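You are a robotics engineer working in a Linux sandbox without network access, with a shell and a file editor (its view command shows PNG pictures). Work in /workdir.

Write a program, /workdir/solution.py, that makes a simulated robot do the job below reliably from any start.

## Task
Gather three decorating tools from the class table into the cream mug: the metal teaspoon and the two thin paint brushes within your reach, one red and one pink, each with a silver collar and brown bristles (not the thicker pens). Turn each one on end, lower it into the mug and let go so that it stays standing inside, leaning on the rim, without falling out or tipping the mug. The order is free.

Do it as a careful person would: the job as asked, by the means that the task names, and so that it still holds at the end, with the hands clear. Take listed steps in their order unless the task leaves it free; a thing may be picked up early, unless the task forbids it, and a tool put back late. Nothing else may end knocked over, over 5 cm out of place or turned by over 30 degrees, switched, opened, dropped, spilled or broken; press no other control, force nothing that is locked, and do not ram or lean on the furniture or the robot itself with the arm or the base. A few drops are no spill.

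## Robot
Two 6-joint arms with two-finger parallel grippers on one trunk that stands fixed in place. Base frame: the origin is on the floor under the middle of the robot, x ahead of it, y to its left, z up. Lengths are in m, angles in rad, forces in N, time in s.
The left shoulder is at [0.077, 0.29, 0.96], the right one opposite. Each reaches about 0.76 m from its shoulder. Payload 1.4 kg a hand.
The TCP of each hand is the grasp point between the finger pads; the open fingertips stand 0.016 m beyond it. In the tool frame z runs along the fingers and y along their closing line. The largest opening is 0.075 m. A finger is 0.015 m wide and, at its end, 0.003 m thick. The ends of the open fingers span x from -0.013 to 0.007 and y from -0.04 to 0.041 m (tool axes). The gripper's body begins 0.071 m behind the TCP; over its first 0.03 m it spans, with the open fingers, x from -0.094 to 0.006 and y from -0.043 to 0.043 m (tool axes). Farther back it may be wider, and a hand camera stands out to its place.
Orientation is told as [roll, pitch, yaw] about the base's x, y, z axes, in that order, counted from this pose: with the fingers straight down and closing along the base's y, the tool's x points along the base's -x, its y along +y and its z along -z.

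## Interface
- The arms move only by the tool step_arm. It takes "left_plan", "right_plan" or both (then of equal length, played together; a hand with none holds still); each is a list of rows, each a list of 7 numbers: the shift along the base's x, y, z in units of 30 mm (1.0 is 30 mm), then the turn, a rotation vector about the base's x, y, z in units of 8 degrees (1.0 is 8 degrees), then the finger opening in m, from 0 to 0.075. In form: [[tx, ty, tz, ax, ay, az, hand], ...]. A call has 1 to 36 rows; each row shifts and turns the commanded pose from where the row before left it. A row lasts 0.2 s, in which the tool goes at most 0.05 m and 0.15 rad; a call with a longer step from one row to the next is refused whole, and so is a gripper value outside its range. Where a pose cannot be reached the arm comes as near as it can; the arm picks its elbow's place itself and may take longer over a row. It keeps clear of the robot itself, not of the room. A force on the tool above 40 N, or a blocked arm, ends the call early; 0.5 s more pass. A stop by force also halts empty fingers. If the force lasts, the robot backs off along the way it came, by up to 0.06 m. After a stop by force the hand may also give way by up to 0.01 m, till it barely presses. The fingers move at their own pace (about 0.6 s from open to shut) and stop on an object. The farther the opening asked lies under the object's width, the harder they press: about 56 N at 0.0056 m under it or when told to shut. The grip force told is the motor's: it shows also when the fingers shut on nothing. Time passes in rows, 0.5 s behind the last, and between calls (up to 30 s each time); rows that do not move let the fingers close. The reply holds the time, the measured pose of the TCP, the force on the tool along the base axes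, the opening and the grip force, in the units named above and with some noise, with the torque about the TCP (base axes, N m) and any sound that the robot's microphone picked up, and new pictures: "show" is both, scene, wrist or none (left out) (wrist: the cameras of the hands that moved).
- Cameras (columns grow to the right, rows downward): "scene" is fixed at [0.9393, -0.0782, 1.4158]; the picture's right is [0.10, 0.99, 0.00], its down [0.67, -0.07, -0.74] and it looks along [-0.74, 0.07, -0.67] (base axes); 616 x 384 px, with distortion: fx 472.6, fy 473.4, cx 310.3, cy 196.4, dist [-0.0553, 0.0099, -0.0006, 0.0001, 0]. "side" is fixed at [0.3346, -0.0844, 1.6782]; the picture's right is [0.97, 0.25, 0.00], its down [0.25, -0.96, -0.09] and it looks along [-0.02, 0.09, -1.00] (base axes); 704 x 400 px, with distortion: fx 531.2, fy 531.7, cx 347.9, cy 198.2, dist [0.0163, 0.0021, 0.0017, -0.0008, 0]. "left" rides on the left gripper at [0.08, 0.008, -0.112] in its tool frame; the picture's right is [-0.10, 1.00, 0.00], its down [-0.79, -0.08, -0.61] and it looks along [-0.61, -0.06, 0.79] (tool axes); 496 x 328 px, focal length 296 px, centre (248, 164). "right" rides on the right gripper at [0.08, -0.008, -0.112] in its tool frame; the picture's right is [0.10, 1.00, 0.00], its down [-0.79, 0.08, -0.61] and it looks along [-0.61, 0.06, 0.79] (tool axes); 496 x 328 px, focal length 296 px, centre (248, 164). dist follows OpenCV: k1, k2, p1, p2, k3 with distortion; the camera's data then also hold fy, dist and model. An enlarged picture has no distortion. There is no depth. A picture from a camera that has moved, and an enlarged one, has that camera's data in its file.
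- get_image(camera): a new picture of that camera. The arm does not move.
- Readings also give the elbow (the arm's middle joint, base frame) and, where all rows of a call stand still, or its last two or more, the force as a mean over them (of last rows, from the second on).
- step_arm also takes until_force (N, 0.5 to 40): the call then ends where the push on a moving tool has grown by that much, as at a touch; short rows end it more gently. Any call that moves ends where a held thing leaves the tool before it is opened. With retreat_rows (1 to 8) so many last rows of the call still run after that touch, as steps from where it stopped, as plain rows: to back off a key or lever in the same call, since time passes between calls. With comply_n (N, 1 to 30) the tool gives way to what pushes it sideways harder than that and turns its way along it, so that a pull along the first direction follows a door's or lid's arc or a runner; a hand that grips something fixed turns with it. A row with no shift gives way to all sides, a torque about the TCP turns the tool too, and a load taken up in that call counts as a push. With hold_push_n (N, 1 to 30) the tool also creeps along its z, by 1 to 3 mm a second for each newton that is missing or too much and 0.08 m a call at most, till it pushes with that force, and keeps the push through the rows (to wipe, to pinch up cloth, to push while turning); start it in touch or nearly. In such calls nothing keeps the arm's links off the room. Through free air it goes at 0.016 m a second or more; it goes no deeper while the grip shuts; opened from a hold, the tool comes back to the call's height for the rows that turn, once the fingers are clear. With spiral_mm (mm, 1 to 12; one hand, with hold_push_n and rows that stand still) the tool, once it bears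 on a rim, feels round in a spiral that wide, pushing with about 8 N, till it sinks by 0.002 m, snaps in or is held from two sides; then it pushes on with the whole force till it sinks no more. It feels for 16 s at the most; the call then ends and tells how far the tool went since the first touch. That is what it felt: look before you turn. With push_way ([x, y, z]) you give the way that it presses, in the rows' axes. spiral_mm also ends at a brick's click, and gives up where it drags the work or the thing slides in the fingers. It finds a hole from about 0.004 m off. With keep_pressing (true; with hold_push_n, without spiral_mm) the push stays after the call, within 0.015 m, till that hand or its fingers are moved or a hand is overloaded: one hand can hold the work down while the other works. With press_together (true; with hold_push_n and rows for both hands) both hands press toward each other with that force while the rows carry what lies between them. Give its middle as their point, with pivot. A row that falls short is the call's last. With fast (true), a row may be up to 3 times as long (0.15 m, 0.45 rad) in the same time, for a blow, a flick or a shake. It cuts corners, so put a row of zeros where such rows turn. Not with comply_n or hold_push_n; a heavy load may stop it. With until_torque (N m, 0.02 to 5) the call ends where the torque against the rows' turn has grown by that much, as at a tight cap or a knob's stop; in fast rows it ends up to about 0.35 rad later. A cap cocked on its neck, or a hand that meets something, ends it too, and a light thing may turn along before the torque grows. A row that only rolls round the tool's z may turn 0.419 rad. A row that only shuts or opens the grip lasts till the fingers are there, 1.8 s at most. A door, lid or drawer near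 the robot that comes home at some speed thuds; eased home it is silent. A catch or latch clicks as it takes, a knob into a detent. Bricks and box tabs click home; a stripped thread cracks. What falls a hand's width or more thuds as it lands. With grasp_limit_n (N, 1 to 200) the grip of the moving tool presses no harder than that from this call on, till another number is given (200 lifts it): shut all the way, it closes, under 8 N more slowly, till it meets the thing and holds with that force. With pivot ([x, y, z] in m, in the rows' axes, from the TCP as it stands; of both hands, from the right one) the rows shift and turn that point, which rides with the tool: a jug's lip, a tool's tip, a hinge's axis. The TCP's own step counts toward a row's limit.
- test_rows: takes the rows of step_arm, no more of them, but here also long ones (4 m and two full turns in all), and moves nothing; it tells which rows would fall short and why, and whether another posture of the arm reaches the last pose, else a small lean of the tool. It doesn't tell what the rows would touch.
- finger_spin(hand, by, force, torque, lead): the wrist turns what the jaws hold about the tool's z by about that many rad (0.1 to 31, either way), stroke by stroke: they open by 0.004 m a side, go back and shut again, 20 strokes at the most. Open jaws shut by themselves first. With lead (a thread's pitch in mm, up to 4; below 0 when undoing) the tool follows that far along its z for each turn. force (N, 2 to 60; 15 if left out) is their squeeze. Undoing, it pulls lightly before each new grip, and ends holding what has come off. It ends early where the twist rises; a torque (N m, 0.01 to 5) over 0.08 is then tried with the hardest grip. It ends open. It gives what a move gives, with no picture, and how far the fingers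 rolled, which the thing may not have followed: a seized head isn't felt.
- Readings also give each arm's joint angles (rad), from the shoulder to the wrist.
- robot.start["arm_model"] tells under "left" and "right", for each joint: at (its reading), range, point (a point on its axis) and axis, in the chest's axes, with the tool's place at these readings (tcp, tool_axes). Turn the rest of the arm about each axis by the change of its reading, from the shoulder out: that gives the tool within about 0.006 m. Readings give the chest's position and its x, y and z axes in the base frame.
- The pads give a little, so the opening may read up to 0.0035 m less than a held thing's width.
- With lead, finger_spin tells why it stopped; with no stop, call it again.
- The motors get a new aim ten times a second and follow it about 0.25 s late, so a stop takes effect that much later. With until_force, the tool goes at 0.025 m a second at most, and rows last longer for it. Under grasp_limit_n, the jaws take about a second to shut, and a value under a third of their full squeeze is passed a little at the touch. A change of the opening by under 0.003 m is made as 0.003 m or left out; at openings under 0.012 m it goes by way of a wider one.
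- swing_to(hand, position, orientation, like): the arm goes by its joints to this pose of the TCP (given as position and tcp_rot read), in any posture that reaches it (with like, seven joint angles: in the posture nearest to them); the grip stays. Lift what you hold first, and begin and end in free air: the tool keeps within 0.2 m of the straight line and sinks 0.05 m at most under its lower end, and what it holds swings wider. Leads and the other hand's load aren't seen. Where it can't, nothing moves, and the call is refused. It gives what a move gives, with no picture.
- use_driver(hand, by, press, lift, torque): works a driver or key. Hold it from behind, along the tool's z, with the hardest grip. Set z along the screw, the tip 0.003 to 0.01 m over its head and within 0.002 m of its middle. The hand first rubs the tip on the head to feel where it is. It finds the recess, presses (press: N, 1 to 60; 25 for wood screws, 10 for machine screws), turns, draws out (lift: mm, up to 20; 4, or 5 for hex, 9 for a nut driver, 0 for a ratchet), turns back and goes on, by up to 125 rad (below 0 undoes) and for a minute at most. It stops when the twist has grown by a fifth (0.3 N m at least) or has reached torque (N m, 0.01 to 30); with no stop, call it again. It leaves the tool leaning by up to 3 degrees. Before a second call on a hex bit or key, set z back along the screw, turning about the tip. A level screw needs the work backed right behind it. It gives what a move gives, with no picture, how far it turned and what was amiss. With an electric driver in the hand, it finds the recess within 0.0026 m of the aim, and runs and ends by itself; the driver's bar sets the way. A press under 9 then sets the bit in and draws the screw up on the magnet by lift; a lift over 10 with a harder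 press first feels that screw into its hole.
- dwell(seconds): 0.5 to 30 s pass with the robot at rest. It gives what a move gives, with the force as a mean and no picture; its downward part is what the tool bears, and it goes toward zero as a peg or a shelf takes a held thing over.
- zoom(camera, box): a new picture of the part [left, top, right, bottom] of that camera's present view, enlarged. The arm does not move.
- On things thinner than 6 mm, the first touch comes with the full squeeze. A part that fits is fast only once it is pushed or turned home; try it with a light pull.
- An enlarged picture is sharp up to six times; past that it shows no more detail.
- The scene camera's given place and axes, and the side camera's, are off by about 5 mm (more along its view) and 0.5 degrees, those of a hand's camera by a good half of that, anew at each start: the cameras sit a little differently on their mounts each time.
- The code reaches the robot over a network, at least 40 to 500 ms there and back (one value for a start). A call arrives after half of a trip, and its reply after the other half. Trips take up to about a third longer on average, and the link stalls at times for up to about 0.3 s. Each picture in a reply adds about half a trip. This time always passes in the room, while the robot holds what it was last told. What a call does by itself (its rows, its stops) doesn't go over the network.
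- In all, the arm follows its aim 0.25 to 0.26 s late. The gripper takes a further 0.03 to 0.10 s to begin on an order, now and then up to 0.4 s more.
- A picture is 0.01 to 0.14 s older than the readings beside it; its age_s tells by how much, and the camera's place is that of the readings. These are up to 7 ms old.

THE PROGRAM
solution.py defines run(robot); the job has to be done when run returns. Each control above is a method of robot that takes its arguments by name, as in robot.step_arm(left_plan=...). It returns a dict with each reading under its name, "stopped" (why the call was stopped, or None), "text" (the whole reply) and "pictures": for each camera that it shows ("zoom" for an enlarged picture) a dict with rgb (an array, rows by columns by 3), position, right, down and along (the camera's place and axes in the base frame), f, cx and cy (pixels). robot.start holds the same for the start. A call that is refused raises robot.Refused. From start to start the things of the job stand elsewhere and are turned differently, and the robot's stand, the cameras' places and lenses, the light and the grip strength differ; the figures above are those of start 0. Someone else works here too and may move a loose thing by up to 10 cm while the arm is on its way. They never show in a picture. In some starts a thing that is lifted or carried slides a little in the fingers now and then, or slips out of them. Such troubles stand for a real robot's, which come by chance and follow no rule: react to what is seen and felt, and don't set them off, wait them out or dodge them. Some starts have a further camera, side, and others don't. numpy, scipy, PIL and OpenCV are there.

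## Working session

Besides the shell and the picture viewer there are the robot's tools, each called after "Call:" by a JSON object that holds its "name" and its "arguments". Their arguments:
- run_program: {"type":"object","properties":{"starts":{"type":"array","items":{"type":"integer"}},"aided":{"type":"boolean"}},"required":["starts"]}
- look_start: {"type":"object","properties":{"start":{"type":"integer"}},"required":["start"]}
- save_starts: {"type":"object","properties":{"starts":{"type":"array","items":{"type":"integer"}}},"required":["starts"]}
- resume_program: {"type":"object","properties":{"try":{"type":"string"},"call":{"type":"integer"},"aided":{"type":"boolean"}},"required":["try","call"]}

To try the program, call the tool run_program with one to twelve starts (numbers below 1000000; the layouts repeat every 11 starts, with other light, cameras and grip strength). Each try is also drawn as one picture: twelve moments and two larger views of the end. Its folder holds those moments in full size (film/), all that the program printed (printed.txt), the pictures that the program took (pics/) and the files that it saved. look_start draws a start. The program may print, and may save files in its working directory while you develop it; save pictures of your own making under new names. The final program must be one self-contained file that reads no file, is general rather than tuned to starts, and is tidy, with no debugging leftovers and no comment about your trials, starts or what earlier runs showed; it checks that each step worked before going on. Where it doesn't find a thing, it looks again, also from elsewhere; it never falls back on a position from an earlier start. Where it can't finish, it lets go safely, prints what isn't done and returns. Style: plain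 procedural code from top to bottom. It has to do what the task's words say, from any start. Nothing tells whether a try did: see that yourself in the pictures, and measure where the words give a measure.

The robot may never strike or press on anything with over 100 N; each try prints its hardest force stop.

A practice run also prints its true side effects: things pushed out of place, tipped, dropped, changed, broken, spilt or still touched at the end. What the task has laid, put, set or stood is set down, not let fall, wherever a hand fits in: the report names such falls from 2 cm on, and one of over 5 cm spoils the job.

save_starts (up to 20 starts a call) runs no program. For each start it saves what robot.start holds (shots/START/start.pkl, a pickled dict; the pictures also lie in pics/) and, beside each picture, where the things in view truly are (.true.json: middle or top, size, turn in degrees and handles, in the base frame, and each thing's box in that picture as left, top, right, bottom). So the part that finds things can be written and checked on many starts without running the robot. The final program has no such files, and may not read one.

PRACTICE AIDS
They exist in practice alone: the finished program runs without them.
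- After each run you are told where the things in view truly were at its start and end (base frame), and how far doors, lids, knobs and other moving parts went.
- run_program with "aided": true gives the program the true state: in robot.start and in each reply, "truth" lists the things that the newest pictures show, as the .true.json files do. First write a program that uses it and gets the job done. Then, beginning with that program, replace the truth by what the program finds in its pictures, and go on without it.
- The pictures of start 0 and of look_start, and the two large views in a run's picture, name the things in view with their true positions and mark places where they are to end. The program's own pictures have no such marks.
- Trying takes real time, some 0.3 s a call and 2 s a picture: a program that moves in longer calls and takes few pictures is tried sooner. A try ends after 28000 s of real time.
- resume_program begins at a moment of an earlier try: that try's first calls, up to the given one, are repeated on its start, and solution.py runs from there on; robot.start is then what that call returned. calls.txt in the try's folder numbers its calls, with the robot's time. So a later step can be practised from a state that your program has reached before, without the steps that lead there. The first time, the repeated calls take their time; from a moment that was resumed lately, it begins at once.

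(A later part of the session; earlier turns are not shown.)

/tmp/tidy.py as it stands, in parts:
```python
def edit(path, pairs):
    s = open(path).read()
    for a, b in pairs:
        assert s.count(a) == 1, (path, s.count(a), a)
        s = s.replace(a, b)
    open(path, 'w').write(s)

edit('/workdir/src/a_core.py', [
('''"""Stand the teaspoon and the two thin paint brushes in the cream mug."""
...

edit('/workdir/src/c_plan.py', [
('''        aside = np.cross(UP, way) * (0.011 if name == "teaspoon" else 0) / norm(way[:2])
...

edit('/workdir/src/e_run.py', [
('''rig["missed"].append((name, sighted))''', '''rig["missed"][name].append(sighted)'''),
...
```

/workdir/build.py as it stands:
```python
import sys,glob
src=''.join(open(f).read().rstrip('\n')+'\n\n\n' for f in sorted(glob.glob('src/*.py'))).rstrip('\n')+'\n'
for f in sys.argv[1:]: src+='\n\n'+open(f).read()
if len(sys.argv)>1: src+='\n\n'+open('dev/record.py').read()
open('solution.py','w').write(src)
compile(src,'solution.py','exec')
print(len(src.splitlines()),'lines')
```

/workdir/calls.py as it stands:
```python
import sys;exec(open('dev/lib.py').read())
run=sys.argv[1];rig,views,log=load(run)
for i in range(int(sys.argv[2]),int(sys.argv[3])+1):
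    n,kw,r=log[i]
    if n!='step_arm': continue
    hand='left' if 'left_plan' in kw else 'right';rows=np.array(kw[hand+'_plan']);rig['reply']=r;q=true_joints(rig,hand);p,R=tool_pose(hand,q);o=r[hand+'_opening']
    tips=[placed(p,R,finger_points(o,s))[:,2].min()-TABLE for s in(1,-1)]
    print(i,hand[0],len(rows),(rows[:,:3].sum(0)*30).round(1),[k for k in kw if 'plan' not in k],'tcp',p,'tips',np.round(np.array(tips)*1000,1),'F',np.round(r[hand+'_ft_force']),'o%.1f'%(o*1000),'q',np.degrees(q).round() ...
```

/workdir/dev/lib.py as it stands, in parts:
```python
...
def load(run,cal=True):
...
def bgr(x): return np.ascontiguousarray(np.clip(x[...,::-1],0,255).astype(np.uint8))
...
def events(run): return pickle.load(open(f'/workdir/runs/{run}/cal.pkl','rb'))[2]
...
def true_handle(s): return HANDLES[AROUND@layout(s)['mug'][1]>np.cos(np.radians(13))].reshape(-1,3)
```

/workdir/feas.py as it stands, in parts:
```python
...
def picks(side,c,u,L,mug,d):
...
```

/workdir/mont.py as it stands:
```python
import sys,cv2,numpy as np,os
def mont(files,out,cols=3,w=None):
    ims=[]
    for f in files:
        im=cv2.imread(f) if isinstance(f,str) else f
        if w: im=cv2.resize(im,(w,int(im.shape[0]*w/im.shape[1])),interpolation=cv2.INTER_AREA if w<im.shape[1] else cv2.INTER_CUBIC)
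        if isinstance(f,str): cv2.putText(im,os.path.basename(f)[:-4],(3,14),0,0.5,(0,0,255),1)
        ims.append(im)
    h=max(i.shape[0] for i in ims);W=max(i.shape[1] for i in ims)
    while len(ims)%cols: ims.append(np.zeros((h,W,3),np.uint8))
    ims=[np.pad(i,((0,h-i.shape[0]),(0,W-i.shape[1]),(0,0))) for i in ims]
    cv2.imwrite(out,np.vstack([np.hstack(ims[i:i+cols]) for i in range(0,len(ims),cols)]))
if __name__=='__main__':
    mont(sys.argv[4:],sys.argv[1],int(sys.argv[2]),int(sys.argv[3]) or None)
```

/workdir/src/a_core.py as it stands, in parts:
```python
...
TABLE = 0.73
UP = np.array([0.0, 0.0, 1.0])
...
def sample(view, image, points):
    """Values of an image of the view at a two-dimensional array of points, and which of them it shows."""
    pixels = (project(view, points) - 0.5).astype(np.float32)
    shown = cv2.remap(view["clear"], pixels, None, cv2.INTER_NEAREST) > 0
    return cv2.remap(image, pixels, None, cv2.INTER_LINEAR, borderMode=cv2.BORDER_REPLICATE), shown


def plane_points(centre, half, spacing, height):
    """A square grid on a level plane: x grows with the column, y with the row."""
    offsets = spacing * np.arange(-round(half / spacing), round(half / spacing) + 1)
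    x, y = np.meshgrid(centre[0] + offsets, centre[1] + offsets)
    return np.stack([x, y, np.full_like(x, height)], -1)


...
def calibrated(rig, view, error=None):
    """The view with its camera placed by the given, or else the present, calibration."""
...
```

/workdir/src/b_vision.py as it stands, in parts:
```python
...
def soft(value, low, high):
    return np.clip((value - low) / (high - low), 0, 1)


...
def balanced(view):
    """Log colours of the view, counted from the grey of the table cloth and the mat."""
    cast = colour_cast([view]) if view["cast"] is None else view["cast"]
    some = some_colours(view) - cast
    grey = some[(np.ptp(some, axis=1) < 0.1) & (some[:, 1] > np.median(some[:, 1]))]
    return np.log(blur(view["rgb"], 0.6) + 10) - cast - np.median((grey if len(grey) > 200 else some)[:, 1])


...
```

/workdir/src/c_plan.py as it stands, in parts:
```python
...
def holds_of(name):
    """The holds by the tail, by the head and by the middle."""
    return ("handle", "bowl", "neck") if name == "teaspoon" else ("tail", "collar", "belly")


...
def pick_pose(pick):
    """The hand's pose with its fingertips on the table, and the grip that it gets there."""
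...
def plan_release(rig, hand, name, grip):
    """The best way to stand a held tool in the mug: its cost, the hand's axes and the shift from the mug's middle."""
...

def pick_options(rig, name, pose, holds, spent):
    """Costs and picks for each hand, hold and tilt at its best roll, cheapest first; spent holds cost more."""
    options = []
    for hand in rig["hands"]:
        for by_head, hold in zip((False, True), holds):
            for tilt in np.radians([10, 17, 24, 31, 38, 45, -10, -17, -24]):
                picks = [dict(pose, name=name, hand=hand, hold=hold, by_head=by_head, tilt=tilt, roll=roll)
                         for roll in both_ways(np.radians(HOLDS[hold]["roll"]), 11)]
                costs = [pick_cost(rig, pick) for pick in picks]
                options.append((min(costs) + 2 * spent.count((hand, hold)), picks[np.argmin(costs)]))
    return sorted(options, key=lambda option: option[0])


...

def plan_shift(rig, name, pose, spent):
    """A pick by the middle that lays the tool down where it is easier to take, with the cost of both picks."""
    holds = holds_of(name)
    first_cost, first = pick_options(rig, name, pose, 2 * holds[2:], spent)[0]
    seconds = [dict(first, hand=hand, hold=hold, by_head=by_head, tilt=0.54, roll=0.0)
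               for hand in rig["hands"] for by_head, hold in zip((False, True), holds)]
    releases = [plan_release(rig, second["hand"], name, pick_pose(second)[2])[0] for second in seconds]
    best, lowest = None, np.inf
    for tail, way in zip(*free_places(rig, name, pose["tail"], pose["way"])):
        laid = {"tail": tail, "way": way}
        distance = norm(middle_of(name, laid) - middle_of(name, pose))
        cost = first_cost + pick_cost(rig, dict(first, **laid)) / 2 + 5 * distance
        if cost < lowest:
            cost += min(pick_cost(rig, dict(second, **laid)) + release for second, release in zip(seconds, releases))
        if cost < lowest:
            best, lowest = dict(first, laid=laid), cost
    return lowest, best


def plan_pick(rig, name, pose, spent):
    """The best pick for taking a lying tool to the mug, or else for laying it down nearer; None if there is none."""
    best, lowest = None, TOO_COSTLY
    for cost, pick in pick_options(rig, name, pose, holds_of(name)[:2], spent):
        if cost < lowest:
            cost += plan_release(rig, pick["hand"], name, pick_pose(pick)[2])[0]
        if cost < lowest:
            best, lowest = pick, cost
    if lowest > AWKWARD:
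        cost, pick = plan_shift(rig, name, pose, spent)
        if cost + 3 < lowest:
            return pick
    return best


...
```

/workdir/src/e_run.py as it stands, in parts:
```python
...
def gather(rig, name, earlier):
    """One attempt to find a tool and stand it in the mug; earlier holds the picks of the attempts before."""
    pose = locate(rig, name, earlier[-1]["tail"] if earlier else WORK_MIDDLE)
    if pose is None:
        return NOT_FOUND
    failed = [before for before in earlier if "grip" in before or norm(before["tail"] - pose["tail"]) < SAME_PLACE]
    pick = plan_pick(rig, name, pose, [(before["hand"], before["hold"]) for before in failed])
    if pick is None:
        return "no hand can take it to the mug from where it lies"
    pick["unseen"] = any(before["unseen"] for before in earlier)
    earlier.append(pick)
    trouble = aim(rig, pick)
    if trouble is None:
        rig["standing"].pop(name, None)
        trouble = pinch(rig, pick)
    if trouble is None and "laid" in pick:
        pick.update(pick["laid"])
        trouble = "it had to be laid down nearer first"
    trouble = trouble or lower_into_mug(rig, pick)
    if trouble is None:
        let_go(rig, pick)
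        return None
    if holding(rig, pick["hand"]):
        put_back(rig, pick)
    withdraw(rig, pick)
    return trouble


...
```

```bash
cd /workdir && cat runs/026_start210/printed.txt; cat > t73.py <<'E'
exec(open('dev/lib.py').read())
ims=[]
for run in sys.argv[1:]:
    rig,views,log=load(run);v=calibrated(rig,rig['survey'])
    pts=plane_points(np.array([.5,0,TABLE]),0.42,0.0012,TABLE)
    im,seen=sample(v,v['rgb'],pts)
    c=balanced(v);busy=np.maximum(soft(c.min(2),-0.35,-0.6),soft(c[...,0]-c[...,2],0.15,0.3));b,_=sample(v,busy,pts)
    o=lambda a:np.ascontiguousarray(a[:,100:-50].transpose(1,0,2)[::-1,::-1])
    ims.append(np.vstack([o(bgr(im)),o(bgr(np.dstack([b*255]*3)))]))
cv2.imwrite('v/m.png',np.hstack(ims))
E
python3 t73.py 030_start71 026_start210
```

```text
.
teas l bowl t31 r0 h0.68 n0.45 o25.9 m2 held0.35 d14 o25.5 m0 held0.34 d4 o25.5 m0 m0 L2 T2:0.12
red  l tail t24 r0 h0.73 n0.70 o3.0 m1 held0.90 d6 o3.0 m0 held0.86 d4 o3.0 m0 m3 L18 T2:0.14 R2:0.64
The teaspoon and both brushes stand in the mug.
pink l collar t-17 r0 h0.79 n0.49 o4.1 m1 held0.60 d8 o4.1 m1 held0.61 d3 o4.1 m1 m0 L18 T2:0.11 R2:0.52 P2:0.45
cpu 76.9
```

View /workdir/v/m.png

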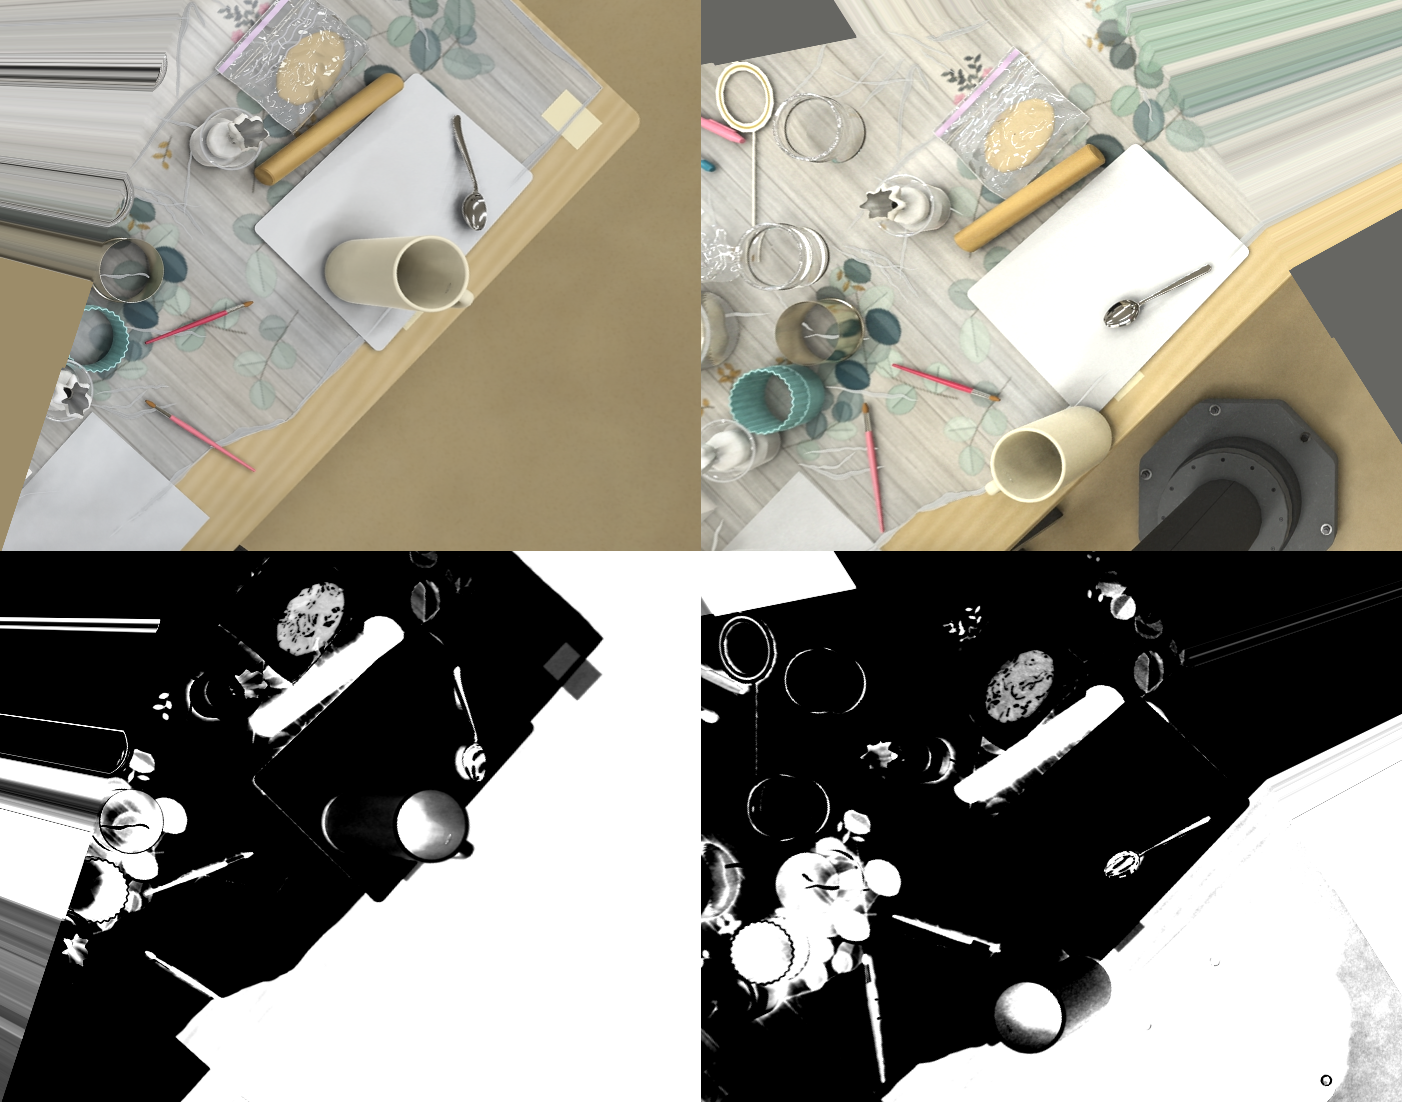

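```bash
cd /workdir && python3 - <<'E'
exec(open('dev/lib.py').read())
for e in events('026_start210')[:16]: print(e['tag'],e['call'],end='; ')
E
python3 calls.py 026_start210 44 62; python3 t71.py 026_start210 | head -1
```

```text
scene 11; cal 13; cal 15; cal 17; cal 20; cal 22; cal 24; search 27; scene 37; hover 39; near 42; watch 55; entry 55; watch 59; entry 59; watch 63; 44 l 5 [0. 0. 0.] ['hold_push_n', 'push_way'] tcp [ 0.491 -0.101  0.756] tips [9.3 9.2] F [ 3. -0.  5.] o45.9 q [-41.  67.  55.  28. 101. -18.] 
45 l 3 [0. 0. 4.] [] tcp [ 0.491 -0.101  0.756] tips [9.  8.7] F [ 4. -1.  4.] o45.9 q [-41.  67.  55.  27. 100. -18.] 
46 l 2 [0. 0. 0.] [] tcp [ 0.492 -0.104  0.756] tips [9.9 9.7] F [ 5. -3.  3.] o34.0 q [-41.  67.  55.  26. 101. -17.] 
47 l 5 [0. 0. 0.] ['hold_push_n', 'push_way'] tcp [ 0.491 -0.104  0.755] tips [8.7 8.5] F [1. 1. 5.] o34.0 q [-41.  67.  55.  26. 101. -17.] 
48 l 3 [0. 0. 4.] [] tcp [ 0.492 -0.105  0.756] tips [9.5 9.3] F [ 2. -0.  5.] o34.0 q [-41.  67.  55.  26. 101. -17.] 
49 l 2 [0. 0. 0.] [] tcp [ 0.491 -0.105  0.756] tips [9.5 9.3] F [-0.  1.  4.] o25.9 q [-41.  67.  55.  26. 101. -17.] 
50 l 4 [-4.   5.2 75.6] [] tcp [ 0.479 -0.093  0.801] tips [53.6 54. ] F [ 6. -5. -3.] o25.9 q [-42.  63.  52.  39. 100. -18.] 
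51 l 22 [-143.4   53.3  175.5] [] tcp [ 0.337 -0.042  0.983] tips [206.4 207.4] F [3. 0. 0.] o25.5 q [-30.  30.  89.  56. 143.  95.] 
52 l 1 [-2.3  3.9 -8.3] [] tcp [ 0.333 -0.038  0.973] tips [194.8 194.7] F [ 6. -1. -0.] o25.5 q [-29.  30.  93.  53. 144.  95.] 
53 l 1 [ 1.6 -0.3  2.4] [] tcp [ 0.335 -0.038  0.975] tips [196.5 197. ] F [ 4. -1. -1.] o25.5 q [-29.  29.  93.  53. 144.  96.] 
56 l 2 [  9.4   6.  -16.6] ['until_force'] tcp [ 0.342 -0.032  0.966] tips [187.1 188.1] F [-1.  0.  0.] o25.5 q [-28.  31.  93.  52. 144.  94.] 
57 l 1 [ 1.9  0.4 -7.5] [] tcp [ 0.344 -0.032  0.958] tips [179.1 179.7] F [-5. -0. -0.] o25.5 q [-28.  32.  92.  52. 144.  93.] 
60 l 3 [ -0.9   2.3 -41.1] ['until_force'] tcp [ 0.347 -0.031  0.921] tips [141.8 143. ] F [ 2. -1.  1.] o25.5 q [-28.  36.  96.  45. 144.  92.] 
61 l 1 [-3.2  1.2 -4.1] [] tcp [ 0.342 -0.029  0.912] tips [133.  133.7] F [-4. -0.  0.] o25.5 q [-28.  36.  98.  43. 144.  93.] 
026_210 L1 5 c134 large round  pink p23 t-16 | 
```

```bash
cd /workdir && cat > t74.py <<'E'
# option costs at each planned pick of a traced run
exec(open('dev/lib.py').read())
run=sys.argv[1];rig,views,log=load(run);E=events(run)
rig['handle']=true_handle(int(run[9:]))
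last=None
for e in E:
    if e['tag']=='hover':
        rig.update(error=e['error'],mug=e['mug'],standing=e['standing']);name=e['name']
        pose=dict(tail=e['tail'],way=e['way'],up=UP);out=[]
        for c,p in pick_options(rig,name,pose,holds_of(name)[:2],[]):
            if c<12:
                r=plan_release(rig,p['hand'],name,pick_pose(p)[2])[0]
                if c+r<16: out.append((c+r,'%s %s t%.0f %.1f+%.1f'%(p['hand'][0],p['hold'],np.degrees(p['tilt']),c,r)))
        print(name,e['call'],' | '.join(s for _,s in sorted(out)[:8]))
E
for r in 030_start71 030_start70 030_start67; do python3 t74.py $r; done
```

```text
teaspoon 43 r bowl t31 1.6+0.5 | r bowl t38 2.3+0.2 | r bowl t24 1.2+1.9 | r bowl t45 3.4+0.3
red brush 88 l tail t38 2.3+6.5 | l tail t45 3.4+5.7 | l tail t-24 7.8+1.6 | l tail t31 1.6+8.0 | l tail t-17 8.2+1.6 | l tail t24 1.1+10.7 | l tail t-10 10.5+2.6 | l collar t-10 12.0+3.9
red brush 112 l tail t38 2.3+6.5 | l tail t45 3.4+5.7 | l tail t-24 7.6+1.6 | l tail t-17 7.7+1.6 | l tail t31 1.6+8.0 | l tail t24 1.1+10.7 | l tail t-10 9.9+2.6 | l collar t-10 10.8+3.9
red brush 136 l tail t38 2.3+6.5 | l tail t45 3.4+5.7 | l tail t-24 7.7+1.6 | l tail t31 1.6+8.0 | l tail t-17 8.1+1.6 | l tail t24 1.1+10.7 | l tail t-10 10.4+2.6 | l collar t-10 11.2+3.9
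pink brush 164 l collar t-10 2.1+1.6 | l collar t-17 3.3+1.6 | r tail t17 2.1+3.9 | l collar t-24 5.0+1.6 | l tail t-10 5.9+1.6 | l tail t17 2.1+5.7 | l tail t24 3.5+4.6 | r tail t24 3.5+4.7
red brush 209 r collar t45 2.4+6.8 | l tail t-17 4.3+5.4 | l collar t-24 5.0+4.9 | l tail t-24 6.0+4.0 | r collar t38 1.3+8.9 | l collar t-10 2.1+8.2 | r collar t31 0.6+9.9 | l collar t-17 3.3+7.3
teaspoon 41 r bowl t-10 3.6+0.6 | r bowl t24 3.2+1.3 | r bowl t-17 5.4+0.2 | r bowl t-24 8.5+0.2 | r bowl t17 1.8+8.5
teaspoon 46 r bowl t-10 3.9+0.6 | r bowl t24 3.3+1.3 | r bowl t-17 5.9+0.2 | r bowl t-24 8.8+0.2 | r bowl t17 2.0+8.5
teaspoon 58 l handle t31 2.5+0.8 | l handle t38 6.9+0.2 | l handle t24 1.9+6.1 | r handle t31 9.9+0.8 | r handle t24 8.3+6.1
red brush 107 l collar t-10 2.1+1.7 | r tail t24 2.1+2.1 | l collar t-17 3.3+1.4 | l tail t24 2.1+2.8 | l tail t-10 3.4+1.6 | l collar t31 3.3+2.3 | r tail t31 4.3+1.4 | l tail t-17 4.6+1.4
pink brush 152 l collar t-10 2.1+5.6 | l collar t-17 3.3+5.1 | l collar t-24 5.1+4.5
teaspoon 35 r bowl t31 1.7+0.2 | l bowl t31 1.6+0.8 | l bowl t38 2.3+0.3 | r bowl t38 2.5+0.2 | r bowl t24 1.1+1.8 | l bowl t45 3.4+0.2 | r handle t-10 2.5+1.2 | l bowl t24 1.8+2.4
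red brush 77 l tail t-17 4.3+1.9 | l tail t-10 3.1+3.2 | l tail t-24 6.0+1.8 | l tail t38 2.8+5.7 | l tail t45 5.4+3.3 | l tail t31 1.6+8.2 | l tail t24 1.1+13.2
pink brush 119 l collar t-10 2.1+4.9 | l collar t-17 3.3+4.9 | l collar t-24 5.2+4.9
```

```bash
cd /workdir && python3 - <<'E'
exec(open('/tmp/tidy.py').read().split("edit('/workdir")[0])
edit('/workdir/src/c_plan.py',[
('''def pick_options(rig, name, pose, holds, spent):
    """Costs and picks for each hand, hold and tilt at its best roll, cheapest first; spent holds cost more."""
''','''def pick_options(rig, name, pose, holds, failed):
    """Costs and picks for each hand, hold and tilt at its best roll, cheapest first.

    A hold that has failed costs more, most of all with the hand as low again, as something may lie under it.
    """
'''),
('''                options.append((min(costs) + 2 * spent.count((hand, hold)), picks[np.argmin(costs)]))
''','''                repeats = [3 if tilt / before["tilt"] >= 1 else 1.5
                           for before in failed if (before["hand"], before["hold"]) == (hand, hold)]
                options.append((min(costs) + sum(repeats), picks[np.argmin(costs)]))
'''),
('def plan_shift(rig, name, pose, spent):','def plan_shift(rig, name, pose, failed):'),
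('2 * holds[2:], spent)[0]','2 * holds[2:], failed)[0]'),
('def plan_pick(rig, name, pose, spent):','def plan_pick(rig, name, pose, failed):'),
('holds_of(name)[:2], spent):','holds_of(name)[:2], failed):'),
('plan_shift(rig, name, pose, spent)\n        if','plan_shift(rig, name, pose, failed)\n        if'),
])
edit('/workdir/src/e_run.py',[
('pick = plan_pick(rig, name, pose, [(before["hand"], before["hold"]) for before in failed])','pick = plan_pick(rig, name, pose, failed)')])
E
grep -n spent src/*.py; python3 - <<'E'
exec(open('/workdir/dev/lib.py').read())
run='030_start71';rig,views,log=load(run);E=events(run);rig['handle']=true_handle(71)
e=[e for e in E if e['tag']=='hover'][1]
rig.update(error=e['error'],mug=e['mug'],standing=e['standing']);pose=dict(tail=e['tail'],way=e['way'],up=UP);failed=[]
for i in range(5):
    p=plan_pick(rig,e['name'],pose,failed);print(p['hand'],p['hold'],round(np.degrees(p['tilt'])),'laid' in p);failed.append(p)
E
```

```text
left tail 38 False
left tail -24 False
left belly 10 True
left tail 31 False
left tail -17 False
```

```bash
cd /workdir && python3 - <<'E'
exec(open('/tmp/tidy.py').read().split("edit('/workdir")[0])
edit('/workdir/src/c_plan.py',[(b,a) for a,b in [
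('''def pick_options(rig, name, pose, holds, spent):
    """Costs and picks for each hand, hold and tilt at its best roll, cheapest first; spent holds cost more."""
''','''def pick_options(rig, name, pose, holds, failed):
    """Costs and picks for each hand, hold and tilt at its best roll, cheapest first.

    A hold that has failed costs more, most of all with the hand as low again, as something may lie under it.
    """
'''),
('''                options.append((min(costs) + 2 * spent.count((hand, hold)), picks[np.argmin(costs)]))
''','''                repeats = [3 if tilt / before["tilt"] >= 1 else 1.5
                           for before in failed if (before["hand"], before["hold"]) == (hand, hold)]
                options.append((min(costs) + sum(repeats), picks[np.argmin(costs)]))
'''),
('def plan_shift(rig, name, pose, spent):','def plan_shift(rig, name, pose, failed):'),
('2 * holds[2:], spent)[0]','2 * holds[2:], failed)[0]'),
('def plan_pick(rig, name, pose, spent):','def plan_pick(rig, name, pose, failed):'),
('holds_of(name)[:2], spent):','holds_of(name)[:2], failed):'),
('plan_shift(rig, name, pose, spent)\n        if','plan_shift(rig, name, pose, failed)\n        if'),
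]])
edit('/workdir/src/e_run.py',[
('pick = plan_pick(rig, name, pose, failed)','pick = plan_pick(rig, name, pose, [(before["hand"], before["hold"]) for before in failed])')])
E
cp solution.py /tmp/traced_030.py; python3 build.py; diff <(head -$(wc -l < solution.py) /tmp/traced_030.py) solution.py | head; awk 'length>120' solution.py | wc -l; wc -l solution.py; python3 -m pyflakes solution.py 2>&1 | head; grep -n "open(\|pickle\|truth\|import " solution.py; cp solution.py dev/backup/solution_031.py; rm -rf dev/backup/src_031; cp -r src dev/backup/src_031; cat ends.py
```

```text
1529 lines
0
1529 solution.py
python3.13: No module named pyflakes
7:from functools import partial
9:import cv2
10:import numpy as np
11:from scipy.optimize import least_squares
12:from scipy.spatial.transform import Rotation
# last hand picture and last scene zoom of the mug for unaided runs
import sys,glob,json,os,numpy as np,cv2
from mont import mont
MUG={0:(0.427,-0.038),1:(0.346,-0.035),2:(0.448,0.021),3:(0.504,0.002),4:(0.427,-0.043),5:(0.531,-0.014),6:(0.454,-0.161),7:(0.525,-0.045),8:(0.417,-0.061),9:(0.521,-0.108),10:(0.376,-0.188)}
out=[];S=int(os.environ.get('S',220))
def crop(f,m,half):
    j=json.load(open(f[:-3]+'json'));im=cv2.imread(f);d=np.r_[m,0.83]-j['position'];z=d@j['along']
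    c=np.array([d@j['right'],d@j['down']])*j['f']/z+[j['cx'],j['cy']];h=j['f']*half/z
    room=min(c[0],c[1],im.shape[1]-c[0],im.shape[0]-c[1])/h
    k=S/2/h;return room,cv2.warpAffine(im,np.array([[k,0,S/2-c[0]*k],[0,k,S/2-c[1]*k]]),(S,S),flags=cv2.INTER_CUBIC)
for run in sorted(p for a in sys.argv[1:] for p in glob.glob('runs/%s*'%a)):
    s=int(run.split('start')[1]);m=MUG[s%11];P=sorted(glob.glob(run+'/pics/*.png'),key=lambda p:int(os.path.basename(p).split('_')[0]))
    i=max(k for k,p in enumerate(P) if 'zoom' not in p)
    a=crop(P[i],m,0.075)[1];b=max((crop(p,m,0.085) for p in P[i+1:]),key=lambda x:x[0])[1]
    cv2.putText(a,str(s),(3,16),0,0.6,(0,0,255),2);out+=[a,b]
mont(out,'v/m.png',6)
```

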